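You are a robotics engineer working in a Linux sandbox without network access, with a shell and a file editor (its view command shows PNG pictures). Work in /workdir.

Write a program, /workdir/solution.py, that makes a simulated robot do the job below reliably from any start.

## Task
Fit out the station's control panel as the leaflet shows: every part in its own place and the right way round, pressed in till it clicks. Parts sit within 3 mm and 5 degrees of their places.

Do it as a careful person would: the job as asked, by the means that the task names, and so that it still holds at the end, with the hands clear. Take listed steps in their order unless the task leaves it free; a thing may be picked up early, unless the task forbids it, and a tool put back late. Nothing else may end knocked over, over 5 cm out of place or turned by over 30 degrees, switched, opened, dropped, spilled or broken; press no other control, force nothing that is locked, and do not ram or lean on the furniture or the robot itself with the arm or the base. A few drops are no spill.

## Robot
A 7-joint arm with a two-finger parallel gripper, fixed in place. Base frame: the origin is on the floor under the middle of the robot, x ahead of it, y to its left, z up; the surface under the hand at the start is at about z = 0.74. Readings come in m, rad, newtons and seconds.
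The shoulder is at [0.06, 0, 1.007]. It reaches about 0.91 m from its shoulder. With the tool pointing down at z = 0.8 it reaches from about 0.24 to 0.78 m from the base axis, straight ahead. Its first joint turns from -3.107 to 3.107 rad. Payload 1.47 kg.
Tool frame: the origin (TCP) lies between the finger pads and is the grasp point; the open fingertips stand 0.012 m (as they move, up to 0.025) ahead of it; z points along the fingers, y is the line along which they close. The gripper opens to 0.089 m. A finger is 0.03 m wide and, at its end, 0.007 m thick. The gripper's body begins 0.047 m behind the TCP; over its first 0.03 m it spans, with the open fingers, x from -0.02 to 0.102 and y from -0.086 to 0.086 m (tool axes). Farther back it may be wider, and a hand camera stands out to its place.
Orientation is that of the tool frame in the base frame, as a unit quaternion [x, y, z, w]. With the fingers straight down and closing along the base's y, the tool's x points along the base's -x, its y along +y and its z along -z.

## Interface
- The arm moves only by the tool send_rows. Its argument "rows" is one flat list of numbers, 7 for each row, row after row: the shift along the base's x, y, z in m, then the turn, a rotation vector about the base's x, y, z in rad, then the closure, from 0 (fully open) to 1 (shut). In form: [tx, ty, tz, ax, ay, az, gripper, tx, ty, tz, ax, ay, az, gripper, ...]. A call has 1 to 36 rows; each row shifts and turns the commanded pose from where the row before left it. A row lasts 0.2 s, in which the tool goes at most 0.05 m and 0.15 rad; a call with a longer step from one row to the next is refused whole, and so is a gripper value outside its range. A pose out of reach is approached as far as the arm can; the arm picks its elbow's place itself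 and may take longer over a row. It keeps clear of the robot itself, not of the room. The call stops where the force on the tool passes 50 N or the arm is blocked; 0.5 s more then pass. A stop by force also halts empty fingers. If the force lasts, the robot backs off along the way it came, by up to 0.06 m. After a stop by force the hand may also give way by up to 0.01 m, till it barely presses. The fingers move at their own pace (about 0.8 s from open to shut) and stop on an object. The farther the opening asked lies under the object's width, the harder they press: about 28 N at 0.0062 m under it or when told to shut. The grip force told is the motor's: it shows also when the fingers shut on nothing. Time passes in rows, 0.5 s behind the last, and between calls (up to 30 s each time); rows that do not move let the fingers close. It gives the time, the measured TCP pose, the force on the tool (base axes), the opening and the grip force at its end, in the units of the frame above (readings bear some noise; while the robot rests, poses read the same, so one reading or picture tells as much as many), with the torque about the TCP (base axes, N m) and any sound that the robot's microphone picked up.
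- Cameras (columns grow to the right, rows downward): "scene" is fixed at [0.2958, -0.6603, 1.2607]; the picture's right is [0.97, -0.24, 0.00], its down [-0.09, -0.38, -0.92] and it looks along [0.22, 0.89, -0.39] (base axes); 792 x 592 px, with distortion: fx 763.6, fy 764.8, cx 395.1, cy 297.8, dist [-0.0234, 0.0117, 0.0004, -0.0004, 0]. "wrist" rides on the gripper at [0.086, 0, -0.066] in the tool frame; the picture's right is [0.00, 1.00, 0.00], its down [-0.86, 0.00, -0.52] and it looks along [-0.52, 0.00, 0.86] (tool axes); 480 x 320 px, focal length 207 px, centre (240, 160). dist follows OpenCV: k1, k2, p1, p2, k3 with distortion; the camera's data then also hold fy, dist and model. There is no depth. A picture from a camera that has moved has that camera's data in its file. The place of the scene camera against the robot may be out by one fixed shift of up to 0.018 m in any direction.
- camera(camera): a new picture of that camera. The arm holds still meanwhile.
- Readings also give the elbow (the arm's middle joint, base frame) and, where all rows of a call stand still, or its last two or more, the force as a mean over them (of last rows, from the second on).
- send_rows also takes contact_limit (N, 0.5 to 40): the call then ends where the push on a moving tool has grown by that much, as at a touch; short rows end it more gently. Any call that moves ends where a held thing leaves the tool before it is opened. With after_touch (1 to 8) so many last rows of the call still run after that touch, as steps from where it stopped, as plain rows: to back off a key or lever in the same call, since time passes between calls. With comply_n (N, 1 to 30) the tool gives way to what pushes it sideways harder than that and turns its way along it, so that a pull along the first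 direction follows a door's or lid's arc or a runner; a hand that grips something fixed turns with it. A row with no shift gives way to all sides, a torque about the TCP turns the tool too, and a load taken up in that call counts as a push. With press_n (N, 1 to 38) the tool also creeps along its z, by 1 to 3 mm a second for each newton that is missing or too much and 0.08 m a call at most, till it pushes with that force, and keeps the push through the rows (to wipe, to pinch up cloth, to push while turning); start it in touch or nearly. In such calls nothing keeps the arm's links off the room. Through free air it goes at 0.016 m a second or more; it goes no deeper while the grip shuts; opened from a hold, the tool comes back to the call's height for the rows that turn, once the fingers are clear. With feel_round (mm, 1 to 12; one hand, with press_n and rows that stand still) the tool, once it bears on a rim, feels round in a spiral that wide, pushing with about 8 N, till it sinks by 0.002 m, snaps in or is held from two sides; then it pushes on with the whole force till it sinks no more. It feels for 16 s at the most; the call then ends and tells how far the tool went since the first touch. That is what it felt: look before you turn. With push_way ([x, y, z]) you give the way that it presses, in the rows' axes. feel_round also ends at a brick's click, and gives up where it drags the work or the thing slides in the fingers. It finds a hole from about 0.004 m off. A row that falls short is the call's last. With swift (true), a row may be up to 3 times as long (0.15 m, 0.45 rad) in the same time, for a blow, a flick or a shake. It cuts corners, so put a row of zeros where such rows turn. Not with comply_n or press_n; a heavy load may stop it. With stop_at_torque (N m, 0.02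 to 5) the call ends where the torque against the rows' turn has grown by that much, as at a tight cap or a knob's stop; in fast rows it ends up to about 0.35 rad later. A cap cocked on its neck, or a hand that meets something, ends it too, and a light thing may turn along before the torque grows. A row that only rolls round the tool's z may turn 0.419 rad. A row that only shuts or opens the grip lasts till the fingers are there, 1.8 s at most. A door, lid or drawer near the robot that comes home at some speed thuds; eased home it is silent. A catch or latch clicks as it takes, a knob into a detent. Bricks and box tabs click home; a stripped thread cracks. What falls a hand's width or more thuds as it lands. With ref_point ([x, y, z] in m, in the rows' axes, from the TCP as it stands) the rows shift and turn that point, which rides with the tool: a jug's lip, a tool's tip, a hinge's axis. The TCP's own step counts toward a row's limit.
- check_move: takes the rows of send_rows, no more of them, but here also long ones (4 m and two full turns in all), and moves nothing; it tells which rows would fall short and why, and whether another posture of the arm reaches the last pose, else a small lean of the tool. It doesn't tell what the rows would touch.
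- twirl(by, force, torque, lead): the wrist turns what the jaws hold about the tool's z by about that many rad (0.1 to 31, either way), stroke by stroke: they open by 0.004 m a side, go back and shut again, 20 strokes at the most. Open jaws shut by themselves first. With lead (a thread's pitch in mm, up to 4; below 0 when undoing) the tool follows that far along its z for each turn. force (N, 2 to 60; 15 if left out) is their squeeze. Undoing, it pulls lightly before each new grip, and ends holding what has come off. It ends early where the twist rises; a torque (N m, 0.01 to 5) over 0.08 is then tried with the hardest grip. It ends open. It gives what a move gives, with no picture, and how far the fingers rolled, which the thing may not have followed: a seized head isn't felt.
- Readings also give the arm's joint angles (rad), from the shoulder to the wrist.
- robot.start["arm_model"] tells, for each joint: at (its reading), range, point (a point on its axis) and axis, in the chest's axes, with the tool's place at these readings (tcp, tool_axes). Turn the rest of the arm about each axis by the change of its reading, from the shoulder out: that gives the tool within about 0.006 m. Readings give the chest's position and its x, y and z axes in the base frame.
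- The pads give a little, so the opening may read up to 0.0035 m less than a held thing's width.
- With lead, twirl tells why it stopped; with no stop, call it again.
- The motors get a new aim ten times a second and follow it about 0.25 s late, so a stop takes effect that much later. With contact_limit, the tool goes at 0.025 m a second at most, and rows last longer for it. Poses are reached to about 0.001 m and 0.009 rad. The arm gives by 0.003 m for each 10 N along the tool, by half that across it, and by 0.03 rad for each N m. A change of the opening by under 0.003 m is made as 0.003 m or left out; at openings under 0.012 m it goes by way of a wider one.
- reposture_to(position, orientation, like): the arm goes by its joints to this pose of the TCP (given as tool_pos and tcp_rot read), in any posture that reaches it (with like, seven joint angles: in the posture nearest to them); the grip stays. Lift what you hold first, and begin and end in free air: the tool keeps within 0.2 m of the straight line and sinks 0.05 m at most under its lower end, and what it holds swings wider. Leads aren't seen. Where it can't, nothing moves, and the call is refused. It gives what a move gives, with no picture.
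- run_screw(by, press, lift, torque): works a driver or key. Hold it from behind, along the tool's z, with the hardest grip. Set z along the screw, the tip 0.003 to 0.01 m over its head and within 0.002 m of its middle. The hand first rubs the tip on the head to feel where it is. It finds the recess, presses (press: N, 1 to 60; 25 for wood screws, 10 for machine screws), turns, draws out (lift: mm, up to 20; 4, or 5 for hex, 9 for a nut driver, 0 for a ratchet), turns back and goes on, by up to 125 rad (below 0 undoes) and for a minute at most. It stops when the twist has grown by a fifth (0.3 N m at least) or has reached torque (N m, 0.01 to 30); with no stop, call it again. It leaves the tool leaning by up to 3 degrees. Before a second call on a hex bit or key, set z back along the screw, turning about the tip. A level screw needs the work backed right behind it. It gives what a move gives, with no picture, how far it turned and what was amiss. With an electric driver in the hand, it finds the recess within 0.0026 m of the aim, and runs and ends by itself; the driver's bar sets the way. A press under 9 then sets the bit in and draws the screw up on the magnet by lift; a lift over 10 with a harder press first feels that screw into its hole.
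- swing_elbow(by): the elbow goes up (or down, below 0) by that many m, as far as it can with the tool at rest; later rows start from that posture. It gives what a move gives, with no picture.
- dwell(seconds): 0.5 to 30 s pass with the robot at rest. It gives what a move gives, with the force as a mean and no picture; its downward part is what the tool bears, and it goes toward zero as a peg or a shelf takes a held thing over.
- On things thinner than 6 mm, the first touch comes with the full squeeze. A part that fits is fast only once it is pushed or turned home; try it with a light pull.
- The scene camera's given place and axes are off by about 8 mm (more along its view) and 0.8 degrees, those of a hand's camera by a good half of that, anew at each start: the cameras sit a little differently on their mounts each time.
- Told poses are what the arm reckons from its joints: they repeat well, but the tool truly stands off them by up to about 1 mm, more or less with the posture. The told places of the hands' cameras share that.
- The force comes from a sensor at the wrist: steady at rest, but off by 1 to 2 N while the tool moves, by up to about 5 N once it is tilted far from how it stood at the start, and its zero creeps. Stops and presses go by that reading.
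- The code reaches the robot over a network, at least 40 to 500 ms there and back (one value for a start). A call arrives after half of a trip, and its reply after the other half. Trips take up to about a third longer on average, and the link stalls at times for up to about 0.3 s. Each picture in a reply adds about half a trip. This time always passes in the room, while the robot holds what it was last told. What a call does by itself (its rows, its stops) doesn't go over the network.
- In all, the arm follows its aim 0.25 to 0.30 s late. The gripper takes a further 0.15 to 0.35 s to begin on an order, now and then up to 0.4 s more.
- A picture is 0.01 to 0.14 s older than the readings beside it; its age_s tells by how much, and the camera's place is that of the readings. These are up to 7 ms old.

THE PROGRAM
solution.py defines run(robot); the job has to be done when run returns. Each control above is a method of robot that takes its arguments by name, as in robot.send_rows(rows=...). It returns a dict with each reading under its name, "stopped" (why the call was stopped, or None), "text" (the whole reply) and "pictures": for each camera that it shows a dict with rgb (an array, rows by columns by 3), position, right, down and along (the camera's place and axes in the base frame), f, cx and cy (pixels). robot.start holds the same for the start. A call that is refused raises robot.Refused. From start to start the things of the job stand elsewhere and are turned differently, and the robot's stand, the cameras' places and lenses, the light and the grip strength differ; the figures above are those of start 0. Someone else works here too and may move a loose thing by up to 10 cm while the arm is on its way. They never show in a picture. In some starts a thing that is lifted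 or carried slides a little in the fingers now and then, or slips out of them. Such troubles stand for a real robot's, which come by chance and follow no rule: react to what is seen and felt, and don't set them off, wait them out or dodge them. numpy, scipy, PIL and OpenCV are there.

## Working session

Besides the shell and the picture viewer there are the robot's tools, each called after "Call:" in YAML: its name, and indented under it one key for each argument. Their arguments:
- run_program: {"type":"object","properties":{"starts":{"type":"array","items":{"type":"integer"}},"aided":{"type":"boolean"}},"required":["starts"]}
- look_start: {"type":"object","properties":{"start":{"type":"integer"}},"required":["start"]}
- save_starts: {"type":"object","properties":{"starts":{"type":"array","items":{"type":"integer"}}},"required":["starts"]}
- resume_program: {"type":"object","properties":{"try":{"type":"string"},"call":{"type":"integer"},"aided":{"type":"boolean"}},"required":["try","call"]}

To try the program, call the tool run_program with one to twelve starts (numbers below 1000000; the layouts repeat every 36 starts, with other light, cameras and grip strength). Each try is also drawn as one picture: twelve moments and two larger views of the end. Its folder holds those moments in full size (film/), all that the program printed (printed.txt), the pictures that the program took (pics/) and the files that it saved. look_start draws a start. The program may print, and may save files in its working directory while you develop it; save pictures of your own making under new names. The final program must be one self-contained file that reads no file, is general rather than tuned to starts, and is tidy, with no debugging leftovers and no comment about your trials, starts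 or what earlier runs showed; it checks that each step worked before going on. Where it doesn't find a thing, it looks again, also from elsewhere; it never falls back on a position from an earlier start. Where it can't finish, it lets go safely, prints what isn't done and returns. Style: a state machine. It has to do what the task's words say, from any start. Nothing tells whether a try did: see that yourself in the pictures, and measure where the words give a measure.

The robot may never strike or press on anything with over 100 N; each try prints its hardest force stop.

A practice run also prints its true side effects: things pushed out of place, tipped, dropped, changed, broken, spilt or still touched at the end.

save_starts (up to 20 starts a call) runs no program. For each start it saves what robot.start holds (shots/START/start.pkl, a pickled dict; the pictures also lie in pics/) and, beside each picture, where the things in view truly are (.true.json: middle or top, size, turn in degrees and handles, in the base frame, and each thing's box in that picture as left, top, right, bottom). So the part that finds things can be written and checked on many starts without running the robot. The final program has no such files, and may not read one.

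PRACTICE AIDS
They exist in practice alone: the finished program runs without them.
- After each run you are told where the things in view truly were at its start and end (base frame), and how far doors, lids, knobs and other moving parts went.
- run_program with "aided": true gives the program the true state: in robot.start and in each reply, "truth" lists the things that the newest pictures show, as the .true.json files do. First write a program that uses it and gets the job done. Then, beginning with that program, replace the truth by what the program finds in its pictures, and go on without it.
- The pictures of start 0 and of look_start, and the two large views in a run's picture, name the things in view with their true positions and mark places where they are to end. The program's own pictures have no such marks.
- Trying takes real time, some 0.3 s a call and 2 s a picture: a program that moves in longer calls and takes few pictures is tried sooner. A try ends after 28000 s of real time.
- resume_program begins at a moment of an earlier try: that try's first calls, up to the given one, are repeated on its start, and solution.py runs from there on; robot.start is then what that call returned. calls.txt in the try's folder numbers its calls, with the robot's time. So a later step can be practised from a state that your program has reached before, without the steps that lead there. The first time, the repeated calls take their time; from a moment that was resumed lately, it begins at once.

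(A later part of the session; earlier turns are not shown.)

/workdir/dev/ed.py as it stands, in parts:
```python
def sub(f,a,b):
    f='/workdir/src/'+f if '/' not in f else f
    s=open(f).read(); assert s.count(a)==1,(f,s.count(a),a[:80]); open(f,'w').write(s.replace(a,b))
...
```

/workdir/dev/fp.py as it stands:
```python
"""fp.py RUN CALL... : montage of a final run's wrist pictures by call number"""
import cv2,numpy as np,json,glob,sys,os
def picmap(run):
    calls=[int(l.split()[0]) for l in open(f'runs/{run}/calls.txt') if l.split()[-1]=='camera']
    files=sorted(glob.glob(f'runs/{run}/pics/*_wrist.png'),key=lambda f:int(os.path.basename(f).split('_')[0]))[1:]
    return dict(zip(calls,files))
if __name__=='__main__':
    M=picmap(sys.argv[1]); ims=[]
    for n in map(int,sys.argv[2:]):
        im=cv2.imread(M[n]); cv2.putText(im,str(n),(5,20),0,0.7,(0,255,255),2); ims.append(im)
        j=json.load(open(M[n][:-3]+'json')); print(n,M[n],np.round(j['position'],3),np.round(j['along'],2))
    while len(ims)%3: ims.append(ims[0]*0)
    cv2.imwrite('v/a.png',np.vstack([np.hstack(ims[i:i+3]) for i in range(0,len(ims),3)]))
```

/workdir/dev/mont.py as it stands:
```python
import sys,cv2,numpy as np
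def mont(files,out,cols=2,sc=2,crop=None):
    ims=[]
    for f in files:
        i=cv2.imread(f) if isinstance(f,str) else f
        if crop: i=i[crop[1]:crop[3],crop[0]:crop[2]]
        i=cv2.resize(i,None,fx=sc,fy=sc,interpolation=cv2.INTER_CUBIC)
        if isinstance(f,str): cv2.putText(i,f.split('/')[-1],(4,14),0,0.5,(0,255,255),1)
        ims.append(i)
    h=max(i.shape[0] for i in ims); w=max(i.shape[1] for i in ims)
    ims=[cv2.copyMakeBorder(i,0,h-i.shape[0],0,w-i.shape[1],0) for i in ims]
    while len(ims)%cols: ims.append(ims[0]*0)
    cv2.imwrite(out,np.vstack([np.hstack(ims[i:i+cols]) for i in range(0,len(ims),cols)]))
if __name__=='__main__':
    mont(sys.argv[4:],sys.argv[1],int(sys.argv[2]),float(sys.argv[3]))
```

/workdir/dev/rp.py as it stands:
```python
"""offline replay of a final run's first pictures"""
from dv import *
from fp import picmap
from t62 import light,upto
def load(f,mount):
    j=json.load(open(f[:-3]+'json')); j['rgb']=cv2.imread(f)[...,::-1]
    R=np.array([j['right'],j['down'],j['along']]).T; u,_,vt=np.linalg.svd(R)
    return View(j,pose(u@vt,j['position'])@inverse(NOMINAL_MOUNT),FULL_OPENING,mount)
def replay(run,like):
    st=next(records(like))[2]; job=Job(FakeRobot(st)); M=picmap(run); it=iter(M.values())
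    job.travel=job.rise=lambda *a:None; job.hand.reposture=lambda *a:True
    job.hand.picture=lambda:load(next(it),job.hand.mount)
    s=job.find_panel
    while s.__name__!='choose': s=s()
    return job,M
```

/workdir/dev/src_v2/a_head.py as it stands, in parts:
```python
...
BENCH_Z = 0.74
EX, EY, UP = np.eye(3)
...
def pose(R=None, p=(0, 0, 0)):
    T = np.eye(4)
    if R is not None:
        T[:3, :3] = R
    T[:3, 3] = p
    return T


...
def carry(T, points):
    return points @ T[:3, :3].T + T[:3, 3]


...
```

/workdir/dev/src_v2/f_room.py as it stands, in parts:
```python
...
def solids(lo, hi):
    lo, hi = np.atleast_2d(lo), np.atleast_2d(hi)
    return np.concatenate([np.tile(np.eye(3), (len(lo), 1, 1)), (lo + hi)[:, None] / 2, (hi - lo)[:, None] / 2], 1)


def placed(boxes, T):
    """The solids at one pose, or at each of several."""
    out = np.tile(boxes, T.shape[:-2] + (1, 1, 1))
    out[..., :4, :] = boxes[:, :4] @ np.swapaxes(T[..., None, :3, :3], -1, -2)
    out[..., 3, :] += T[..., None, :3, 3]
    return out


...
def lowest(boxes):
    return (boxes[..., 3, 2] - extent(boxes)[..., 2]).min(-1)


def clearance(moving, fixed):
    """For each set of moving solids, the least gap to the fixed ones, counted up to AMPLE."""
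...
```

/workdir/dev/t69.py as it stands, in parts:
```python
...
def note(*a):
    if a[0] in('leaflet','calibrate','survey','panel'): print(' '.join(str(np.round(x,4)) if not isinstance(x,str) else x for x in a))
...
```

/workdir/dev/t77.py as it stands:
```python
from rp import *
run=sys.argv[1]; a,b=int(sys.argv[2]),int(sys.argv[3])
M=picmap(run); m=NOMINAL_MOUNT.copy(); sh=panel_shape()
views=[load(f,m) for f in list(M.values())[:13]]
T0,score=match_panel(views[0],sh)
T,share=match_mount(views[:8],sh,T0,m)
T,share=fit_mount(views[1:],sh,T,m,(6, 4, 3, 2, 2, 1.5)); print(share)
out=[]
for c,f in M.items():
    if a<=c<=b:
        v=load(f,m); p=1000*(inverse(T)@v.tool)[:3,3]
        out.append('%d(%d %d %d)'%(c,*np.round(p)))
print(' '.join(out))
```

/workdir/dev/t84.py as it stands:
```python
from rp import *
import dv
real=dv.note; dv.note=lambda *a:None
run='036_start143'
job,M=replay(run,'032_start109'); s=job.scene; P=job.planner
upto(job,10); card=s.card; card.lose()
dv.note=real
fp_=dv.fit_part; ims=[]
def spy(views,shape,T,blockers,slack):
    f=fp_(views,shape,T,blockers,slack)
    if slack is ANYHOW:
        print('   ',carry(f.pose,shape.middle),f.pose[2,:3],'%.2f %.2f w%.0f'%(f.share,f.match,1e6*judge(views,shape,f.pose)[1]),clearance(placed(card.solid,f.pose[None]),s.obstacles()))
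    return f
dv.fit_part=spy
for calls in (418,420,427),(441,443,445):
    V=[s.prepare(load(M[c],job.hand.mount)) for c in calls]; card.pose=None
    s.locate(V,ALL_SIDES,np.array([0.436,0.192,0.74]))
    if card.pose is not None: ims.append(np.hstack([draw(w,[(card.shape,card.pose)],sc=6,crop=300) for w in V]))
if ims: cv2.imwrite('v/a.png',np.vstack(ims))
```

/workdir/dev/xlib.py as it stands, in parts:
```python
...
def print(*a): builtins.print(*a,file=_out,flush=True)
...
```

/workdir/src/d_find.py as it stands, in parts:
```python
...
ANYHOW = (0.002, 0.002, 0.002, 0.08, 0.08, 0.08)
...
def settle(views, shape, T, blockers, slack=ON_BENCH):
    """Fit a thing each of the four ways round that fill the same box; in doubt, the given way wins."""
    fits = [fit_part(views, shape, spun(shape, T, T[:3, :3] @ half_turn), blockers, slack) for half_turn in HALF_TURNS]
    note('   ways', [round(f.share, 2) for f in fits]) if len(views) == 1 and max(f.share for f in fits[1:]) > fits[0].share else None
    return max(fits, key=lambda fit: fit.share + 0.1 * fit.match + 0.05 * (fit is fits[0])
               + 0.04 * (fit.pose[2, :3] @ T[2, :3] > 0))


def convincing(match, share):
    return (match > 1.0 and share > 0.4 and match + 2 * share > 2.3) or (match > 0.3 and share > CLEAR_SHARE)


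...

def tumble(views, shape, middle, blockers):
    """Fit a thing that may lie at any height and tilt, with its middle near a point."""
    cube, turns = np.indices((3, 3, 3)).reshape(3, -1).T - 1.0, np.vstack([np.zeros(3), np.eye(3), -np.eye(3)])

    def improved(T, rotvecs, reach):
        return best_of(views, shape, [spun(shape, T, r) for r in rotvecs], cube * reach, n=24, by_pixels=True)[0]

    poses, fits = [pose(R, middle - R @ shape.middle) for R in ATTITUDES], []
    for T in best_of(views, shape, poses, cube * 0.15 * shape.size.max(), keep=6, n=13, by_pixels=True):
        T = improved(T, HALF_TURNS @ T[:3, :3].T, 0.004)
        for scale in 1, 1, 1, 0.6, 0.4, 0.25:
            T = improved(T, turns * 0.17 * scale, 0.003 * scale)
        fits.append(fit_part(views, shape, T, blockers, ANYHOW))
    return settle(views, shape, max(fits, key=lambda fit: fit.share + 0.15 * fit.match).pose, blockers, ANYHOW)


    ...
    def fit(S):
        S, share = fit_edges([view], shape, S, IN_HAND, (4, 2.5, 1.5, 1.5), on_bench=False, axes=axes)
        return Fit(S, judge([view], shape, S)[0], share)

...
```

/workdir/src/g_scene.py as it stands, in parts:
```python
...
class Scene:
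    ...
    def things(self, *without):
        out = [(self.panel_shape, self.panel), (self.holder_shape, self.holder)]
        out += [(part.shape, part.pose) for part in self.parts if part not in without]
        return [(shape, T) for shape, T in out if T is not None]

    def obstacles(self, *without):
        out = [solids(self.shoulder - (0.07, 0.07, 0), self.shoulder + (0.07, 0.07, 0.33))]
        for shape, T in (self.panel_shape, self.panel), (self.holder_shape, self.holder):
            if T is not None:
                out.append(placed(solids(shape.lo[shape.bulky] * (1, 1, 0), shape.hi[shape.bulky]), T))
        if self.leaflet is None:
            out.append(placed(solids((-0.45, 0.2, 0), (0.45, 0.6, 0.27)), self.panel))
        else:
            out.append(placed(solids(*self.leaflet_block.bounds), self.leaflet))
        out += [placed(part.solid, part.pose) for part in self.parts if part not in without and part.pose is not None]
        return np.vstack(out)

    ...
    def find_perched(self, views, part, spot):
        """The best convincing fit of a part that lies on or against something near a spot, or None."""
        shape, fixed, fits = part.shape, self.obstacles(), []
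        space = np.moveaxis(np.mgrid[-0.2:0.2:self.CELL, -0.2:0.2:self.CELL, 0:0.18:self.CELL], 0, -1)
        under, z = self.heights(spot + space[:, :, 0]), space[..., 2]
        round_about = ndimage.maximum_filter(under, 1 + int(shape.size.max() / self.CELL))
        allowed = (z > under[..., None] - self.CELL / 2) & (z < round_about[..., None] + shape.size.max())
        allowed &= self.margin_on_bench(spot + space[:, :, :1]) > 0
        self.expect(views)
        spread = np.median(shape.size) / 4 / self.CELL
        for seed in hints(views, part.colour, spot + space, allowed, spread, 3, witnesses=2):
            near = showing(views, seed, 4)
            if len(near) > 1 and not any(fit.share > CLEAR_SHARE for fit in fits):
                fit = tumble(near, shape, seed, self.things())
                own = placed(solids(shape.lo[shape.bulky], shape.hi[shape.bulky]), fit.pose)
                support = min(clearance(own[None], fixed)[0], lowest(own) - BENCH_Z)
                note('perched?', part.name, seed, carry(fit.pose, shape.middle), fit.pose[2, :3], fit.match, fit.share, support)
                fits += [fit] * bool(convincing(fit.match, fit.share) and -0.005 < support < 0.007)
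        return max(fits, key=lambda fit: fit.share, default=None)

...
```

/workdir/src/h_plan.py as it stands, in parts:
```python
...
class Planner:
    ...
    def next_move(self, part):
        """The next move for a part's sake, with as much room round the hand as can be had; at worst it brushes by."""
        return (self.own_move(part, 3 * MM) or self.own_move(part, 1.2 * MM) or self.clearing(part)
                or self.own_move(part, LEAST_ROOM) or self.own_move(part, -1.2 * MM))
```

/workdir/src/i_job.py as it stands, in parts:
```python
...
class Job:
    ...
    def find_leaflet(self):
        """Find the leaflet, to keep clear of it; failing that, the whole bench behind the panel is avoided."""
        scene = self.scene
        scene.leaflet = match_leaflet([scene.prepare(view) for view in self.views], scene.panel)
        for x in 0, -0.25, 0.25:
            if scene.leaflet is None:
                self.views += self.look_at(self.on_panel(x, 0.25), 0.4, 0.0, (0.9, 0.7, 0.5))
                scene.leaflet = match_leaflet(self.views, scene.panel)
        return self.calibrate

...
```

```bash
cd /workdir; cat > /tmp/e1.py <<'EOF'
import sys; sys.path.insert(0,'dev')
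from ed import sub
sub('d_find.py','''def tumble(views, shape, middle, blockers):
    """Fit a thing that may lie at any height and tilt, with its middle near a point."""''','''def tumble(views, shape, middle, blockers, possible):
    """Fit a thing that may lie at any height and tilt, with its middle near a point; possible poses come first."""''')
sub('d_find.py','''    return settle(views, shape, max(fits, key=lambda fit: fit.share + 0.15 * fit.match).pose, blockers, ANYHOW)
''','''    best = max(fits, key=lambda fit: fit.share + 0.15 * fit.match + 0.3 * possible(fit.pose))
    return settle(views, shape, best.pose, blockers, ANYHOW)
''')
sub('g_scene.py','''        shape, fixed, fits = part.shape, self.obstacles(), []
        space''','''        shape, fixed, fits = part.shape, self.obstacles(), []

        def supported(T):
            own = placed(solids(shape.lo[shape.bulky], shape.hi[shape.bulky]), T)
            return -0.005 < min(clearance(own[None], fixed)[0], lowest(own) - BENCH_Z) < 0.007

        space''')
sub('g_scene.py','''                fit = tumble(near, shape, seed, self.things())
                own = placed(solids(shape.lo[shape.bulky], shape.hi[shape.bulky]), fit.pose)
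                support = min(clearance(own[None], fixed)[0], lowest(own) - BENCH_Z)
                note('perched?', part.name, seed, carry(fit.pose, shape.middle), fit.pose[2, :3], fit.match, fit.share, support)
                fits += [fit] * bool(convincing(fit.match, fit.share) and -0.005 < support < 0.007)
''','''                fit = tumble(near, shape, seed, self.things(), supported)
                note('perched?', part.name, seed, carry(fit.pose, shape.middle), fit.pose[2, :3], fit.match, fit.share, supported(fit.pose))
                fits += [fit] * bool(convincing(fit.match, fit.share) and supported(fit.pose))
''')
sub('g_scene.py','''out.append(placed(solids(shape.lo[shape.bulky] * (1, 1, 0), shape.hi[shape.bulky]), T))''','''out.append(placed(solids(shape.lo[shape.bulky] * (1, 1, 0) - UP * 0.02, shape.hi[shape.bulky]), T))''')
EOF
python /tmp/e1.py; cat src/b_shapes.py; rm -f v/a.png; time python dev/t84.py
```

```text
# ---------------------------------------------------------------- shapes

COLOURS = {
    'bench': (122, 140, 155), 'floor': (32, 31, 36), 'black': (14, 17, 22), 'coal': (32, 35, 39),
    'grey': (128, 131, 132), 'white': (200, 203, 196), 'green': (25, 135, 58), 'red': (180, 28, 22),
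    'blue': (20, 88, 175), 'orange': (205, 120, 20), 'amber': (205, 108, 18), 'purple': (95, 45, 142),
    'yellow': (200, 172, 10), 'steel': (170, 174, 177), 'plate': (170, 173, 175), 'duct': (160, 162, 164),
    'rail': (150, 145, 130), 'rack': (44, 54, 62), 'gold': (205, 168, 62), 'socket': (30, 68, 155),
    'beige': (135, 135, 122), 'paper': (190, 190, 178),
}
COLOUR_NAMES = list(COLOURS)
PALETTE = np.array(list(COLOURS.values()), np.float32)
FILM = 0.06
LEAFLET_LEAN = np.radians(30)
BAYS = ((-83, 42), (-39, 42), (-2, 28), (28, 28), (58, 28), (86, 24))
RELAY_X, FUSE_X = (-122, -80, -38, 4), (56, 90, 124)
RELAY_PINS = ((-7.6, -9.8), (7.6, -9.8), (-5, 9.8), (5, 9.8))
RACK_Y, RAIL_Y, CROWN_Y = 38, -60, 5
BAY_FLOOR, RELAY_TOP, FUSE_FLOOR, CARD_FLOOR = 25.5, 37.5, 28.5, 4


def box(x, y, z, colour, bevel=0.0):
    """One box from three ranges; a single number is a width about zero."""
    ranges = [sorted(r) if np.ndim(r) else (-r / 2, r / 2) for r in (x, y, z)]
    return [(*np.transpose(ranges), colour, bevel)]


def about(middle, width):
    return middle - width / 2, middle + width / 2


def walls(x, y, outer, inner, z, colour):
    """The four walls of a pocket centred on x, y."""
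    out = []
    for s in (-1, 1):
        out += box((x + s * inner[0] / 2, x + s * outer[0] / 2), about(y, outer[1]), z, colour)
        out += box(about(x, inner[0]), (y + s * inner[1] / 2, y + s * outer[1] / 2), z, colour)
    return out


def grown(boxes, by):
    return [(lo - by, hi + by, *rest) for lo, hi, *rest in boxes]


def moved_boxes(boxes, by):
    return [(lo + by, hi + by, *rest) for lo, hi, *rest in boxes]


class Shape:
    """A rigid thing made of coloured boxes, with points spread along its edges."""

    def __init__(self, boxes, spacing=1.5):
        self.boxes = boxes
        self.lo = np.array([b[0] for b in boxes]) * MM
        self.hi = np.array([b[1] for b in boxes]) * MM
        self.colour = np.array([COLOUR_NAMES.index(b[2]) for b in boxes])
        self.bounds = np.array([self.lo.min(0), self.hi.max(0)])
        self.middle = self.bounds.mean(0)
        self.size = self.bounds[1] - self.bounds[0]
        self.bulky = np.flatnonzero((self.hi - self.lo).min(1) > 0.9 * MM)
        self.corners = np.where(np.indices((2, 2, 2)).reshape(3, 8).T, self.hi[:, None], self.lo[:, None])
        points, axes, owners, sides = [], [], [], []
        for i, (lo, hi) in enumerate(zip(self.lo, self.hi)):
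            size, inset = hi - lo, boxes[i][3] * MM
            for axis, s1, s2 in itertools.product(range(3), (-1, 1), (-1, 1)):
                side = np.roll([0, s1, s2], axis)
                if size[axis] < 1.5 * MM or np.any((size < 0.2 * MM) & (side < 0)):
                    continue
                n = max(1, int(size[axis] / (spacing * MM)) - 1)
                along = (np.arange(n) - (n - 1) / 2) * spacing * MM
                points.append((lo + hi) / 2 + side * (size / 2 - inset) + np.outer(along, np.eye(3)[axis]))
                axes += [axis] * n
                owners += [i] * n
                sides += [side] * n
        self.edge_point = np.vstack(points)
        self.edge_axis, self.edge_owner, self.edge_side = np.array(axes), np.array(owners), np.array(sides)

    def keep_edges_near(self, point, radius):
        near = np.linalg.norm(self.edge_point - point, axis=1) < radius
        self.edge_point, self.edge_axis = self.edge_point[near], self.edge_axis[near]
        self.edge_owner, self.edge_side = self.edge_owner[near], self.edge_side[near]
        return self

    def cast(self, origin, rays):
        """For each ray: where along it the shape is first met (inf for never), which box, which axis."""
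        step = (1 / np.where(np.abs(rays) < 1e-9, 1e-9, rays)).astype(np.float32)
        lo, hi = (self.lo - origin).astype(np.float32), (self.hi - origin).astype(np.float32)
        enter, leave = 0, np.inf
        for k in range(3):
            a, b = np.outer(step[:, k], lo[:, k]), np.outer(step[:, k], hi[:, k])
            enter, leave = np.maximum(enter, np.minimum(a, b)), np.minimum(leave, np.maximum(a, b))
        enter[enter >= leave] = np.inf
        first = enter.argmin(1)
        axis = np.minimum(lo[first] * step, hi[first] * step).argmax(1)
        return enter[np.arange(len(rays)), first], first, axis

    def seen_from(self, eye, n):
        """Surface points spread evenly over the outline, their colours, and the outline's area."""
        ahead = unit(self.middle - eye)
        side = unit(np.cross(ahead, (0.38, 0.53, 0.76)))
        frame = np.array([side, np.cross(ahead, side)])
        spans = 1.1 * np.abs(frame) @ self.size
        grid = (np.indices((n, n)).reshape(2, -1).T + 0.5) / n - 0.5
        rays = self.middle - eye + (grid * spans) @ frame
        reach, which, _ = self.cast(eye, rays)
        hit = np.isfinite(reach)
        return eye + rays[hit] * reach[hit, None], self.colour[which[hit]], spans.prod() * hit.mean()


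def module_shape(width, top, colour, crown):
    out = box(width, 50, (8, top), colour, 0.25) + box(width - 6, 44, (0, 8), 'black')
    out += box(width - 3.4, (-24, -17), (top, top + FILM), 'black' if colour == 'white' else 'white')
    for z in np.arange(16, top - 7, 5):
        out += box(width - 8, (25, 25 + FILM), about(z, 1.6), 'black')
    if crown == 'socket':
        out += walls(0, CROWN_Y, (17.8, 35.8), (12.6, 30.6), (top, top + 6), 'black')
    elif crown == 'slot':
        out += walls(0, CROWN_Y, (31, 10), (25, 3.6), (top, top + 10.5), 'steel')
    return Shape(out)


def terminal_shape(colour):
    out = box(16, 34, (6, 24), colour, 0.2) + box(12, 30, (0, 6), colour)
    for y in np.arange(-12.5, 13, 5):
        out += box(about(4, 3.8), about(y, 3.4), (24, 24 + FILM), 'black')
        out += box(about(-3.5, 3.3), about(y, 3.3), (24, 24.3), 'steel')
    return Shape(out, 1.2)


def relay_shape():
    out = box(22, 28, (11, 43.3), 'orange', 0.4) + box(22, 28, (7, 11), 'black', 0.2)
    out += box(10, (-12, -5), (43.3, 44), 'blue')
    for x, y in RELAY_PINS:
        out += box(about(x, 2), about(y, 2), (0, 7), 'steel')
    return Shape(out, 1.2)


def fuse_shape(colour):
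    return Shape(box(15, 30, (7, 25), colour, 0.25) + box(11, 26, (0, 7), 'black'), 1.2)


def card_shape():
    return Shape(box(24, 3, (0, 32), 'yellow'), 1.2)


def holder_shape(with_card):
    out = box(54, 20, (0, CARD_FLOOR), 'black') + walls(0, 0, (31, 10), (25, 3.6), (CARD_FLOOR, 12), 'black')
    return Shape(out + (box(24, 3, (CARD_FLOOR, CARD_FLOOR + 32), 'yellow') if with_card else []))


def leaflet_shape(thickness, height):
    """The sheet, with z up its slope and y into its back."""
    return Shape(box(420, (0, thickness), (0, height), 'paper'), 5)


def panel_shape():
    out = box(310, (-104.3, 105.7), (9, 12), 'plate') + box((-134, 130), (84, 104), (12, 30), 'duct')
    out += box(290, about(RACK_Y, 35), (12, 19.5), 'rail') + box(290, about(RAIL_Y, 35), (12, 19.5), 'rail')
    left, right, top = -105, 99, BAY_FLOOR + 8
    out += box((-107, 101), about(RACK_Y, 56), (19.5, BAY_FLOOR), 'rack')
    for s in (-1, 1):
        out += box((left, right), (RACK_Y + s * 22.3, RACK_Y + s * 26), (BAY_FLOOR, top), 'rack')
    ends = [left] + [x + s * (w - 5.4) / 2 for x, w in BAYS for s in (-1, 1)] + [right]
    for a, b in zip(ends[::2], ends[1::2]):
        out += box((a, b), about(RACK_Y, 44.6), (BAY_FLOOR, top), 'rack')
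    for x, _ in BAYS:
        out += box(about(x, 6.3), about(RACK_Y, 28.5), (BAY_FLOOR, BAY_FLOOR + FILM), 'gold')
    for x in (-112.8, 106.8):
        out += box(about(x, 10.2), about(RACK_Y, 44), (19.5, 35.5), 'duct')
    for x in RELAY_X:
        out += box(about(x, 28.5), about(RAIL_Y, 61.5), (19.5, 27.5), 'socket')
        out += box(about(x, 28.5), about(RAIL_Y, 29), (27.5, RELAY_TOP), 'socket')
        for u, v in RELAY_PINS:
            out += box(about(x + u, 3.7), about(RAIL_Y + v, 3.7), (RELAY_TOP, RELAY_TOP + FILM), 'black')
    for x in FUSE_X:
        out += box(about(x, 19), about(RAIL_Y, 58), (19.5, FUSE_FLOOR), 'beige')
        out += walls(x, RAIL_Y, (17.8, 32.8), (11.6, 26.6), (FUSE_FLOOR, FUSE_FLOOR + 7), 'beige')
    return Shape(out, 2.0)


def fingertip_reach(opening):
    """How far the fingertips stand ahead of the TCP at this opening."""
    return np.sqrt(0.055 ** 2 - (opening / 2 - 0.009) ** 2) - 0.030


def finger_boxes(opening):
    w, tip = opening / MM / 2, fingertip_reach(opening) / MM
    out = []
    for s in (-1, 1):
        for x, y, z in ((31, (0, 7.5), (38, 0)), (18, (7, 13), (42, 8)), (30, (0, 20), (56, 38)),
                        (30, (0, 34), (72, 52)), (30, (0, 51), (92, 66))):
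            out += box(x, (s * (w + y[0]), s * (w + y[1])), (tip - z[0], tip - z[1]), 'black')
    return out


def body_boxes():
    """The gripper's housing, the camera on its stalk, and the flange."""
    return (box(48, 104, (-60, -47), 'white') + box(62, 104, (-85, -60), 'white')
            + box(76, 104, (-195, -85), 'white') + box((-57, -32), 34, (-124, -84), 'black')
            + box((74, 113), 26, (-104, -68), 'black') + box((36, 90), 14, (-132, -88), 'black'))
holder [0.421, 0.14, 0.74] 0.409 [0.721, 0.001] [-2.855, -0.001]
    [0.4538 0.1919 0.757 ] [-0.8142 -0.5216 -0.2549] 0.76 2.50 w741 [-0.0058]
    [0.4519 0.194  0.7562] [-0.8542  0.5157 -0.0664] 0.60 2.65 w820 [-0.0051]
    [0.4513 0.1949 0.757 ] [0.2326 0.4484 0.8631] 0.85 2.94 w766 [-0.0022]
    [0.451  0.1953 0.7576] [ 0.8247 -0.5115 -0.2413] 0.64 2.43 w760 [-0.0045]
    [0.4537 0.1919 0.7568] [-0.8053 -0.5255 -0.2745] 0.76 2.51 w747 [-0.0059]
    [0.4539 0.1918 0.7568] [ 0.8272 -0.5198  0.2135] 0.74 2.49 w736 [-0.006]
    [0.4513 0.1947 0.7562] [0.214  0.4342 0.875 ] 0.83 2.94 w733 [-0.0021]
    [0.4513 0.1947 0.7562] [ 0.214  -0.4342 -0.875 ] 0.83 2.94 w733 [-0.0021]
    [0.4513 0.1947 0.7562] [-0.214   0.4342 -0.875 ] 0.83 2.94 w733 [-0.0021]
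    [0.4513 0.1947 0.7562] [-0.214  -0.4342  0.875 ] 0.83 2.95 w736 [-0.0021]
perched? memory card [0.452, 0.196, 0.758] [0.451, 0.195, 0.756] [0.214, 0.434, 0.875] 2.943 0.83 True
ink [0.0, 0.0]
holder [0.421, 0.14, 0.74] 0.454 [1.212, 0.001] [-2.846, -0.001]
    [0.454  0.1915 0.7576] [-0.8234 -0.5417 -0.1689] 0.68 2.36 w941 [-0.0067]
    [0.4549 0.1966 0.7462] [ 0.2248 -0.9729  0.0534] 0.91 2.88 w1239 [-0.0107]
    [0.4535 0.1919 0.7555] [-0.7714  0.5343  0.3455] 0.64 2.36 w969 [-0.0054]
    [0.4509 0.1952 0.756 ] [-0.2292 -0.4144  0.8807] 0.84 2.93 w1014 [-0.0014]
    [0.4549 0.1963 0.7454] [-0.2515 -0.9672  0.0363] 0.90 2.88 w1233 [-0.0116]
    [0.4551 0.1964 0.7464] [ 0.2084 -0.9767  0.0516] 0.90 2.88 w1236 [-0.0103]
    [0.4509 0.1952 0.7557] [-0.2328 -0.4049  0.8842] 0.85 2.93 w998 [-0.0015]
    [0.4509 0.1952 0.7557] [-0.2328  0.4049 -0.8842] 0.85 2.93 w1001 [-0.0015]
    [0.4509 0.1952 0.7557] [ 0.2328 -0.4049 -0.8842] 0.85 2.93 w997 [-0.0015]
    [0.4509 0.1952 0.7557] [0.2328 0.4049 0.8842] 0.85 2.93 w998 [-0.0015]
perched? memory card [0.452, 0.196, 0.758] [0.451, 0.195, 0.756] [-0.233, -0.405, 0.884] 2.929 0.846 True
ink [28.605, 15.568]
real	0m42.530s
user	0m44.848s
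sys	0m0.485s
```

View /workdir/v/a.png

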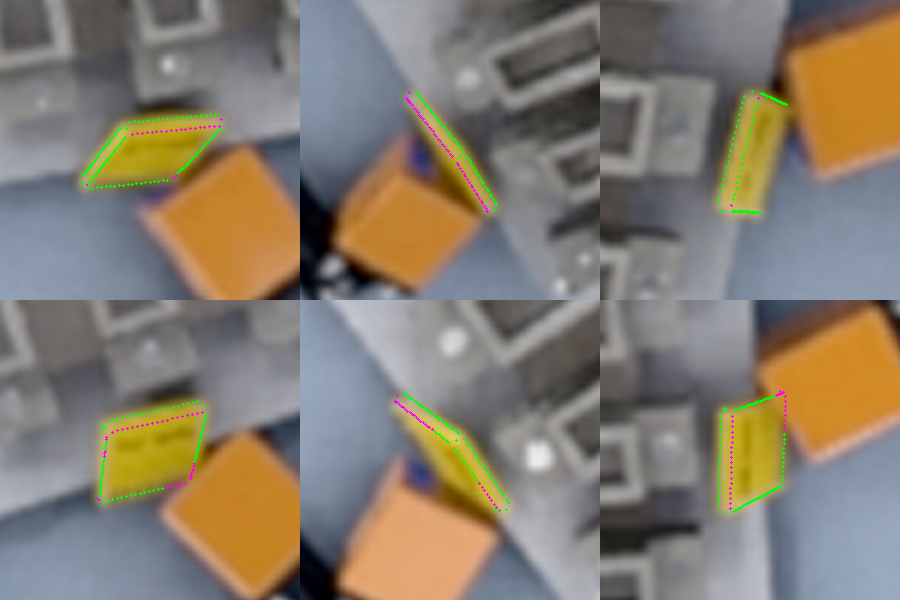

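View /workdir/start0/pics/000_scene.png

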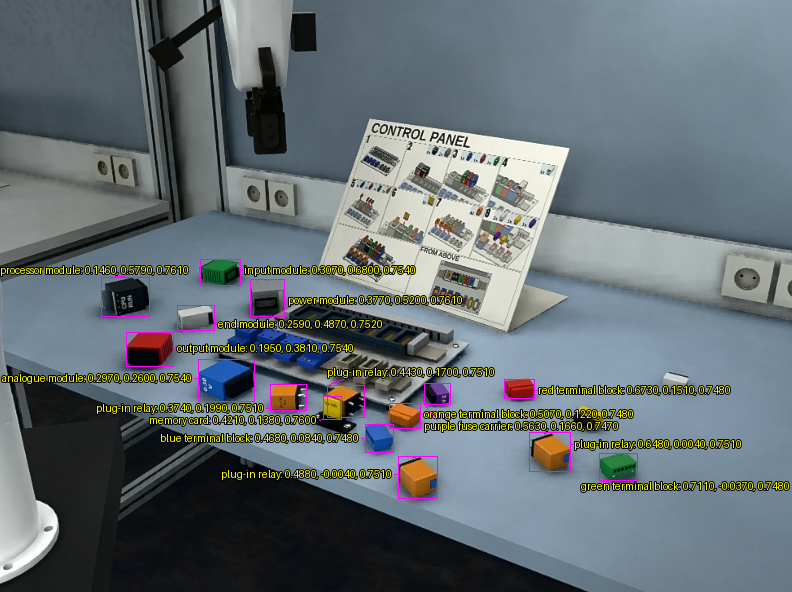

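```bash
cd /workdir; nproc; cat >> dev/t84.py <<'EOF'
    if card.pose is not None:
        m=P.next_move(card); print('MOVE',None if m is None else (m.part.name,m.place is None,m.grasp.hold))
EOF
python - <<'EOF'
s=open('dev/t84.py').read()
a="if ims: cv2.imwrite('v/a.png',np.vstack(ims))\n"
s=s.replace(a,'')+a
open('dev/t84.py','w').write(s)
EOF
cat > dev/t85.py <<'EOF'
from rp import *
import dv
dv.note=lambda *a:None
for run in sys.argv[1:]:
    t=time.time()
    try: job,M=replay(run,'032_start109')
    except Exception as e: print(run,'ERR',repr(e)); continue
    s=job.scene
    print(run,'lost',[p.name for p in s.lost],'lies',set(p.lie for p in s.parts),'leaflet',s.leaflet is not None,round(time.time()-t))
EOF
(python dev/t84.py | grep -E 'MOVE|perched') & ls runs | grep -E '^(034|036)_start' | grep -v png | xargs -P 3 -n 2 env OMP_NUM_THREADS=1 python dev/t85.py; wait
```

```text
2
034_start126 lost ['processor module'] lies {'flat', 'stowed'} leaflet True 86
034_start127 lost [] lies {'flat', 'stowed'} leaflet True 100
034_start130 lost [] lies {'flat', 'stowed'} leaflet True 97
034_start131 lost [] lies {'flat', 'stowed'} leaflet True 107
perched? memory card [0.452, 0.196, 0.758] [0.451, 0.195, 0.756] [0.214, 0.434, 0.875] 2.943 0.83 True
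MOVE ('relay 4', False, np.float64(0.8550262913195922))
perched? memory card [0.452, 0.196, 0.758] [0.451, 0.195, 0.756] [-0.233, -0.405, 0.884] 2.929 0.846 True
MOVE ('relay 4', False, np.float64(0.8550262913195922))
034_start128 lost [] lies {'stowed', 'flat'} leaflet True 107
034_start129 lost [] lies {'stowed', 'flat'} leaflet True 114
034_start132 lost [] lies {'flat', 'stowed'} leaflet True 68
034_start133 lost [] lies {'flat', 'stowed'} leaflet True 62
034_start136 lost [] lies {'flat', 'stowed'} leaflet True 50
034_start137 lost [] lies {'flat', 'stowed'} leaflet True 72
034_start134 lost [] lies {'stowed', 'flat'} leaflet True 57
034_start135 lost ['processor module'] lies {'stowed', 'flat'} leaflet True 122
036_start137 lost [] lies {'stowed', 'flat'} leaflet True 60
036_start138 lost [] lies {'stowed', 'flat'} leaflet True 52
036_start139 lost [] lies {'stowed', 'flat'} leaflet True 51
036_start140 lost [] lies {'stowed', 'flat'} leaflet True 55
036_start141 lost [] lies {'stowed', 'flat'} leaflet True 47
036_start142 lost [] lies {'stowed', 'flat'} leaflet True 46
036_start146 lost [] lies {'flat', 'stowed'} leaflet True 48
036_start147 lost [] lies {'flat', 'stowed'} leaflet True 36
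036_start143 lost [] lies {'flat', 'stowed'} leaflet True 65
036_start144 lost [] lies {'flat', 'stowed'} leaflet True 43
036_start148 lost [] lies {'stowed', 'flat'} leaflet True 39
036_start173 lost [] lies {'stowed', 'flat'} leaflet True 37
```

```bash
cd /workdir; cat > dev/t86.py <<'EOF'
from rp import *
import dv
real=dv.note
def note(*a):
    if a[0] in('flat?','perched?') and 'proc' in a[1] or a[0] in ('survey','calibrate','leaflet'): real(*a)
dv.note=note
job,M=replay(sys.argv[1],'032_start109'); s=job.scene
print([p.name for p in s.lost], list(M)[:26])
EOF
(python dev/t86.py 034_start126 > /tmp/a.txt &  python dev/t86.py 034_start135 > /tmp/b.txt; wait); cat /tmp/a.txt /tmp/b.txt; ls runs/034_start126; head -50 runs/034_start126/calls.txt | cut -c1-100
```

```text
survey 0.861
leaflet 9956.346 0.997 [0.05, 0.201, 0.005] 0.23
calibrate 0.854 [0.51, 0.05, 0.74]
['processor module'] [4, 6, 8, 10, 12, 14, 16, 18, 20, 22, 24, 26, 28, 30, 32, 34, 36, 38, 40, 45, 51, 56, 58, 66, 68, 70]
survey 0.808
leaflet 7996.106 0.993 [0.105, 0.211, 0.005] -0.017
calibrate 0.807 [0.464, 0.325, 0.74]
flat? processor module [0.235, 0.279, 0.761] [1.0, 0.0, 0.0] 1.403 0.374
flat? processor module [0.25, 0.247, 0.761] [1.0, 0.0, 0.0] 1.468 0.293
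flat? processor module [0.235, 0.279, 0.761] [1.0, 0.0, 0.0] 1.403 0.374
flat? processor module [0.25, 0.247, 0.761] [1.0, 0.0, 0.0] 1.468 0.293
flat? processor module [0.235, 0.279, 0.761] [1.0, 0.0, 0.0] 1.403 0.374
flat? processor module [0.25, 0.247, 0.761] [1.0, 0.0, 0.0] 1.468 0.293
flat? processor module [0.375, 0.738, 0.761] [-1.0, -0.0, -0.0] 1.283 0.535
flat? processor module [0.373, 0.735, 0.761] [-1.0, -0.0, -0.0] 1.347 0.621
flat? processor module [0.235, 0.279, 0.761] [1.0, 0.0, 0.0] 1.403 0.374
flat? processor module [0.25, 0.247, 0.761] [1.0, 0.0, 0.0] 1.468 0.293
flat? processor module [0.373, 0.735, 0.761] [-1.0, -0.0, -0.0] 1.355 0.618
flat? processor module [0.373, 0.735, 0.761] [-1.0, -0.0, -0.0] 1.332 0.62
flat? processor module [0.235, 0.279, 0.761] [1.0, 0.0, 0.0] 1.403 0.374
flat? processor module [0.25, 0.247, 0.761] [1.0, 0.0, 0.0] 1.468 0.293
flat? processor module [0.235, 0.278, 0.761] [1.0, 0.0, 0.0] 1.611 0.371
flat? processor module [0.235, 0.279, 0.761] [1.0, 0.0, 0.0] 1.628 0.379
['processor module'] [4, 6, 13, 15, 17, 19, 21, 23, 25, 27, 29, 31, 33, 40, 42, 44, 46, 48, 50, 55, 62, 67, 75, 80, 82, 90]
calls.txt
film
film.png
pics
printed.txt
solution.py
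1 1.3 s send_rows
2 5.0 s reposture_to
3 6.0 s send_rows
4 6.1 s camera
5 10.4 s send_rows
6 10.4 s camera
7 12.7 s send_rows
8 12.7 s camera
9 15.2 s send_rows
10 15.3 s camera
11 17.8 s send_rows
12 17.8 s camera
13 20.3 s send_rows
14 20.4 s camera
15 22.9 s send_rows
16 22.9 s camera
17 25.2 s send_rows
18 25.3 s camera
19 30.4 s send_rows
20 30.5 s camera
21 32.8 s send_rows
22 32.9 s camera
23 36.6 s send_rows
24 36.6 s camera
25 40.4 s send_rows
26 40.4 s camera
27 42.7 s send_rows
28 42.8 s camera
29 62.4 s send_rows
30 62.5 s camera
31 65.7 s send_rows
32 65.7 s camera
33 69.3 s send_rows
34 69.3 s camera
35 72.5 s send_rows
36 72.6 s camera
37 77.0 s send_rows
38 77.1 s camera
39 81.0 s send_rows
40 81.1 s camera
41 84.8 s send_rows
42 86.6 s send_rows
43 87.8 s send_rows
44 92.6 s send_rows
45 92.7 s camera
46 95.0 s send_rows
47 97.8 s send_rows
48 99.2 s send_rows
49 101.0 s send_rows
50 108.7 s send_rows
```

Call:
save_starts:
  starts: [126,135]

```text
shots/126: start.pkl, pics/000_scene.true.json, pics/000_wrist.true.json
shots/135: start.pkl, pics/000_scene.true.json, pics/000_wrist.true.json
```

```bash
cd /workdir; cat dev/fp.py; python dev/t77.py 034_start126 28 130 | head -50; wc -l runs/034_start126/calls.txt runs/034_start135/calls.txt
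```

```text
"""fp.py RUN CALL... : montage of a final run's wrist pictures by call number"""
import cv2,numpy as np,json,glob,sys,os
def picmap(run):
    calls=[int(l.split()[0]) for l in open(f'runs/{run}/calls.txt') if l.split()[-1]=='camera']
    files=sorted(glob.glob(f'runs/{run}/pics/*_wrist.png'),key=lambda f:int(os.path.basename(f).split('_')[0]))[1:]
    return dict(zip(calls,files))
if __name__=='__main__':
    M=picmap(sys.argv[1]); ims=[]
    for n in map(int,sys.argv[2:]):
        im=cv2.imread(M[n]); cv2.putText(im,str(n),(5,20),0,0.7,(0,255,255),2); ims.append(im)
        j=json.load(open(M[n][:-3]+'json')); print(n,M[n],np.round(j['position'],3),np.round(j['along'],2))
    while len(ims)%3: ims.append(ims[0]*0)
    cv2.imwrite('v/a.png',np.vstack([np.hstack(ims[i:i+3]) for i in range(0,len(ims),3)]))
0.8447362329355925
28(-57 -19 128) 30(456 92 179) 32(189 157 189) 34(-184 159 188) 36(-451 97 180) 38(2 -176 193) 40(-278 -146 94) 45(-453 -21 69) 51(-441 -10 108) 56(-83 37 101) 58(-83 37 91) 66(-82 36 131) 68(8 -76 219) 70(-38 6 229) 77(35 15 229) 84(-275 -64 95) 89(-430 26 69) 97(-420 37 113) 103(-35 37 157) 105(-35 38 95) 113(-34 37 137) 115(-400 -104 86) 120(-452 -21 68) 126(-447 -17 104)
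  707 runs/034_start126/calls.txt
  737 runs/034_start135/calls.txt
 1444 total
```

```bash
cd /workdir; grep -h -A8 '"processor module"' shots/126/pics/000_scene.true.json shots/135/pics/000_scene.true.json | tr -d '\n ' | cut -c1-900; echo; python - <<'EOF'
import json
for s in 126,135:
    j=json.load(open(f'/workdir/shots/{s}/pics/000_scene.true.json'))
    L=j if isinstance(j,list) else j.get('things',j)
    for t in L:
        if 'proc' in str(t): print(s,t)
EOF
rm -f v/a.png; python dev/fp.py 034_start126 6 8 10 68 70 77 84 36 38
```

```text
{"time_s":0.0,"things":[{"name":"powermodule","centre":[0.352,0.32,0.761],"size":[0.042,0.05,0.062],"yaw":-143.0,"tilt":90,"foot_top_z":[0.74,0.782],"box":[353,413,414,474]},{"name":"processormodule","centre":[0.443,0.314,0.761],"size":[0.042,0.05,0.067],"yaw":-94.0,"tilt":90,"foot_top_z":[0.74,0.782],"box":[287,383,353,447]},{"name":"inputmodule","centre":[0.394,0.446,0.754],"size":[0.028,0.05,0.062],"yaw":-154.0,"tilt":90,"foot_top_z":[0.74,0.768],"box":[235,470,310,531]},{"name":"outputmodule","centre":[0.375,0.223,0.754],"size":[0.028,0.05,0.062],"yaw":-126.0,"tilt":90,"foot_top_z":[0.74,0.768],"box":[382,378,446,424]},{"name":"analoguemodule","centre":[0.604,0.373,0.754],"size":[0.028,0.05,0.062],"yaw":110.0,"tilt":90,"foot_top_z":[0.74,0.768],"box":[146,378,209,426]},{"name":"endmodule","centre":[0.369,0.125,0.752],"size":[0.024,0.05,0.036],"yaw":98.0,"tilt":90,"foot_top_z":[0.74,0

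126 {'name': 'processor module', 'centre': [0.443, 0.314, 0.761], 'size': [0.042, 0.05, 0.067], 'yaw': -94.0, 'tilt': 90, 'foot_top_z': [0.74, 0.782], 'box': [287, 383, 353, 447]}
135 {'name': 'processor module', 'centre': [0.225, 0.258, 0.761], 'size': [0.042, 0.05, 0.067], 'yaw': -116.0, 'tilt': 90, 'foot_top_z': [0.74, 0.782], 'box': [209, 326, 260, 370]}
6 runs/034_start126/pics/007_wrist.png [0.429 0.468 1.02 ] [-0.12 -0.15 -0.98]
8 runs/034_start126/pics/010_wrist.png [0.611 0.363 1.021] [-0.16 -0.11 -0.98]
10 runs/034_start126/pics/012_wrist.png [0.399 0.235 1.021] [-0.15 -0.11 -0.98]
68 runs/034_start126/pics/086_wrist.png [0.477 0.048 1.059] [-0.04 -0.01 -1.  ]
70 runs/034_start126/pics/088_wrist.png [0.53  0.173 1.036] [-0.08 -0.51 -0.86]
77 runs/034_start126/pics/096_wrist.png [ 0.557 -0.066  1.035] [-0.19  0.48 -0.85]
84 runs/034_start126/pics/105_wrist.png [0.458 0.432 0.849] [-0.1  -0.87 -0.48]
36 runs/034_start126/pics/045_wrist.png [0.639 0.531 1.019] [-0.03 -0.03 -1.  ]
38 runs/034_start126/pics/048_wrist.png [0.405 0.06  1.015] [-0.33 -0.06 -0.94]
```

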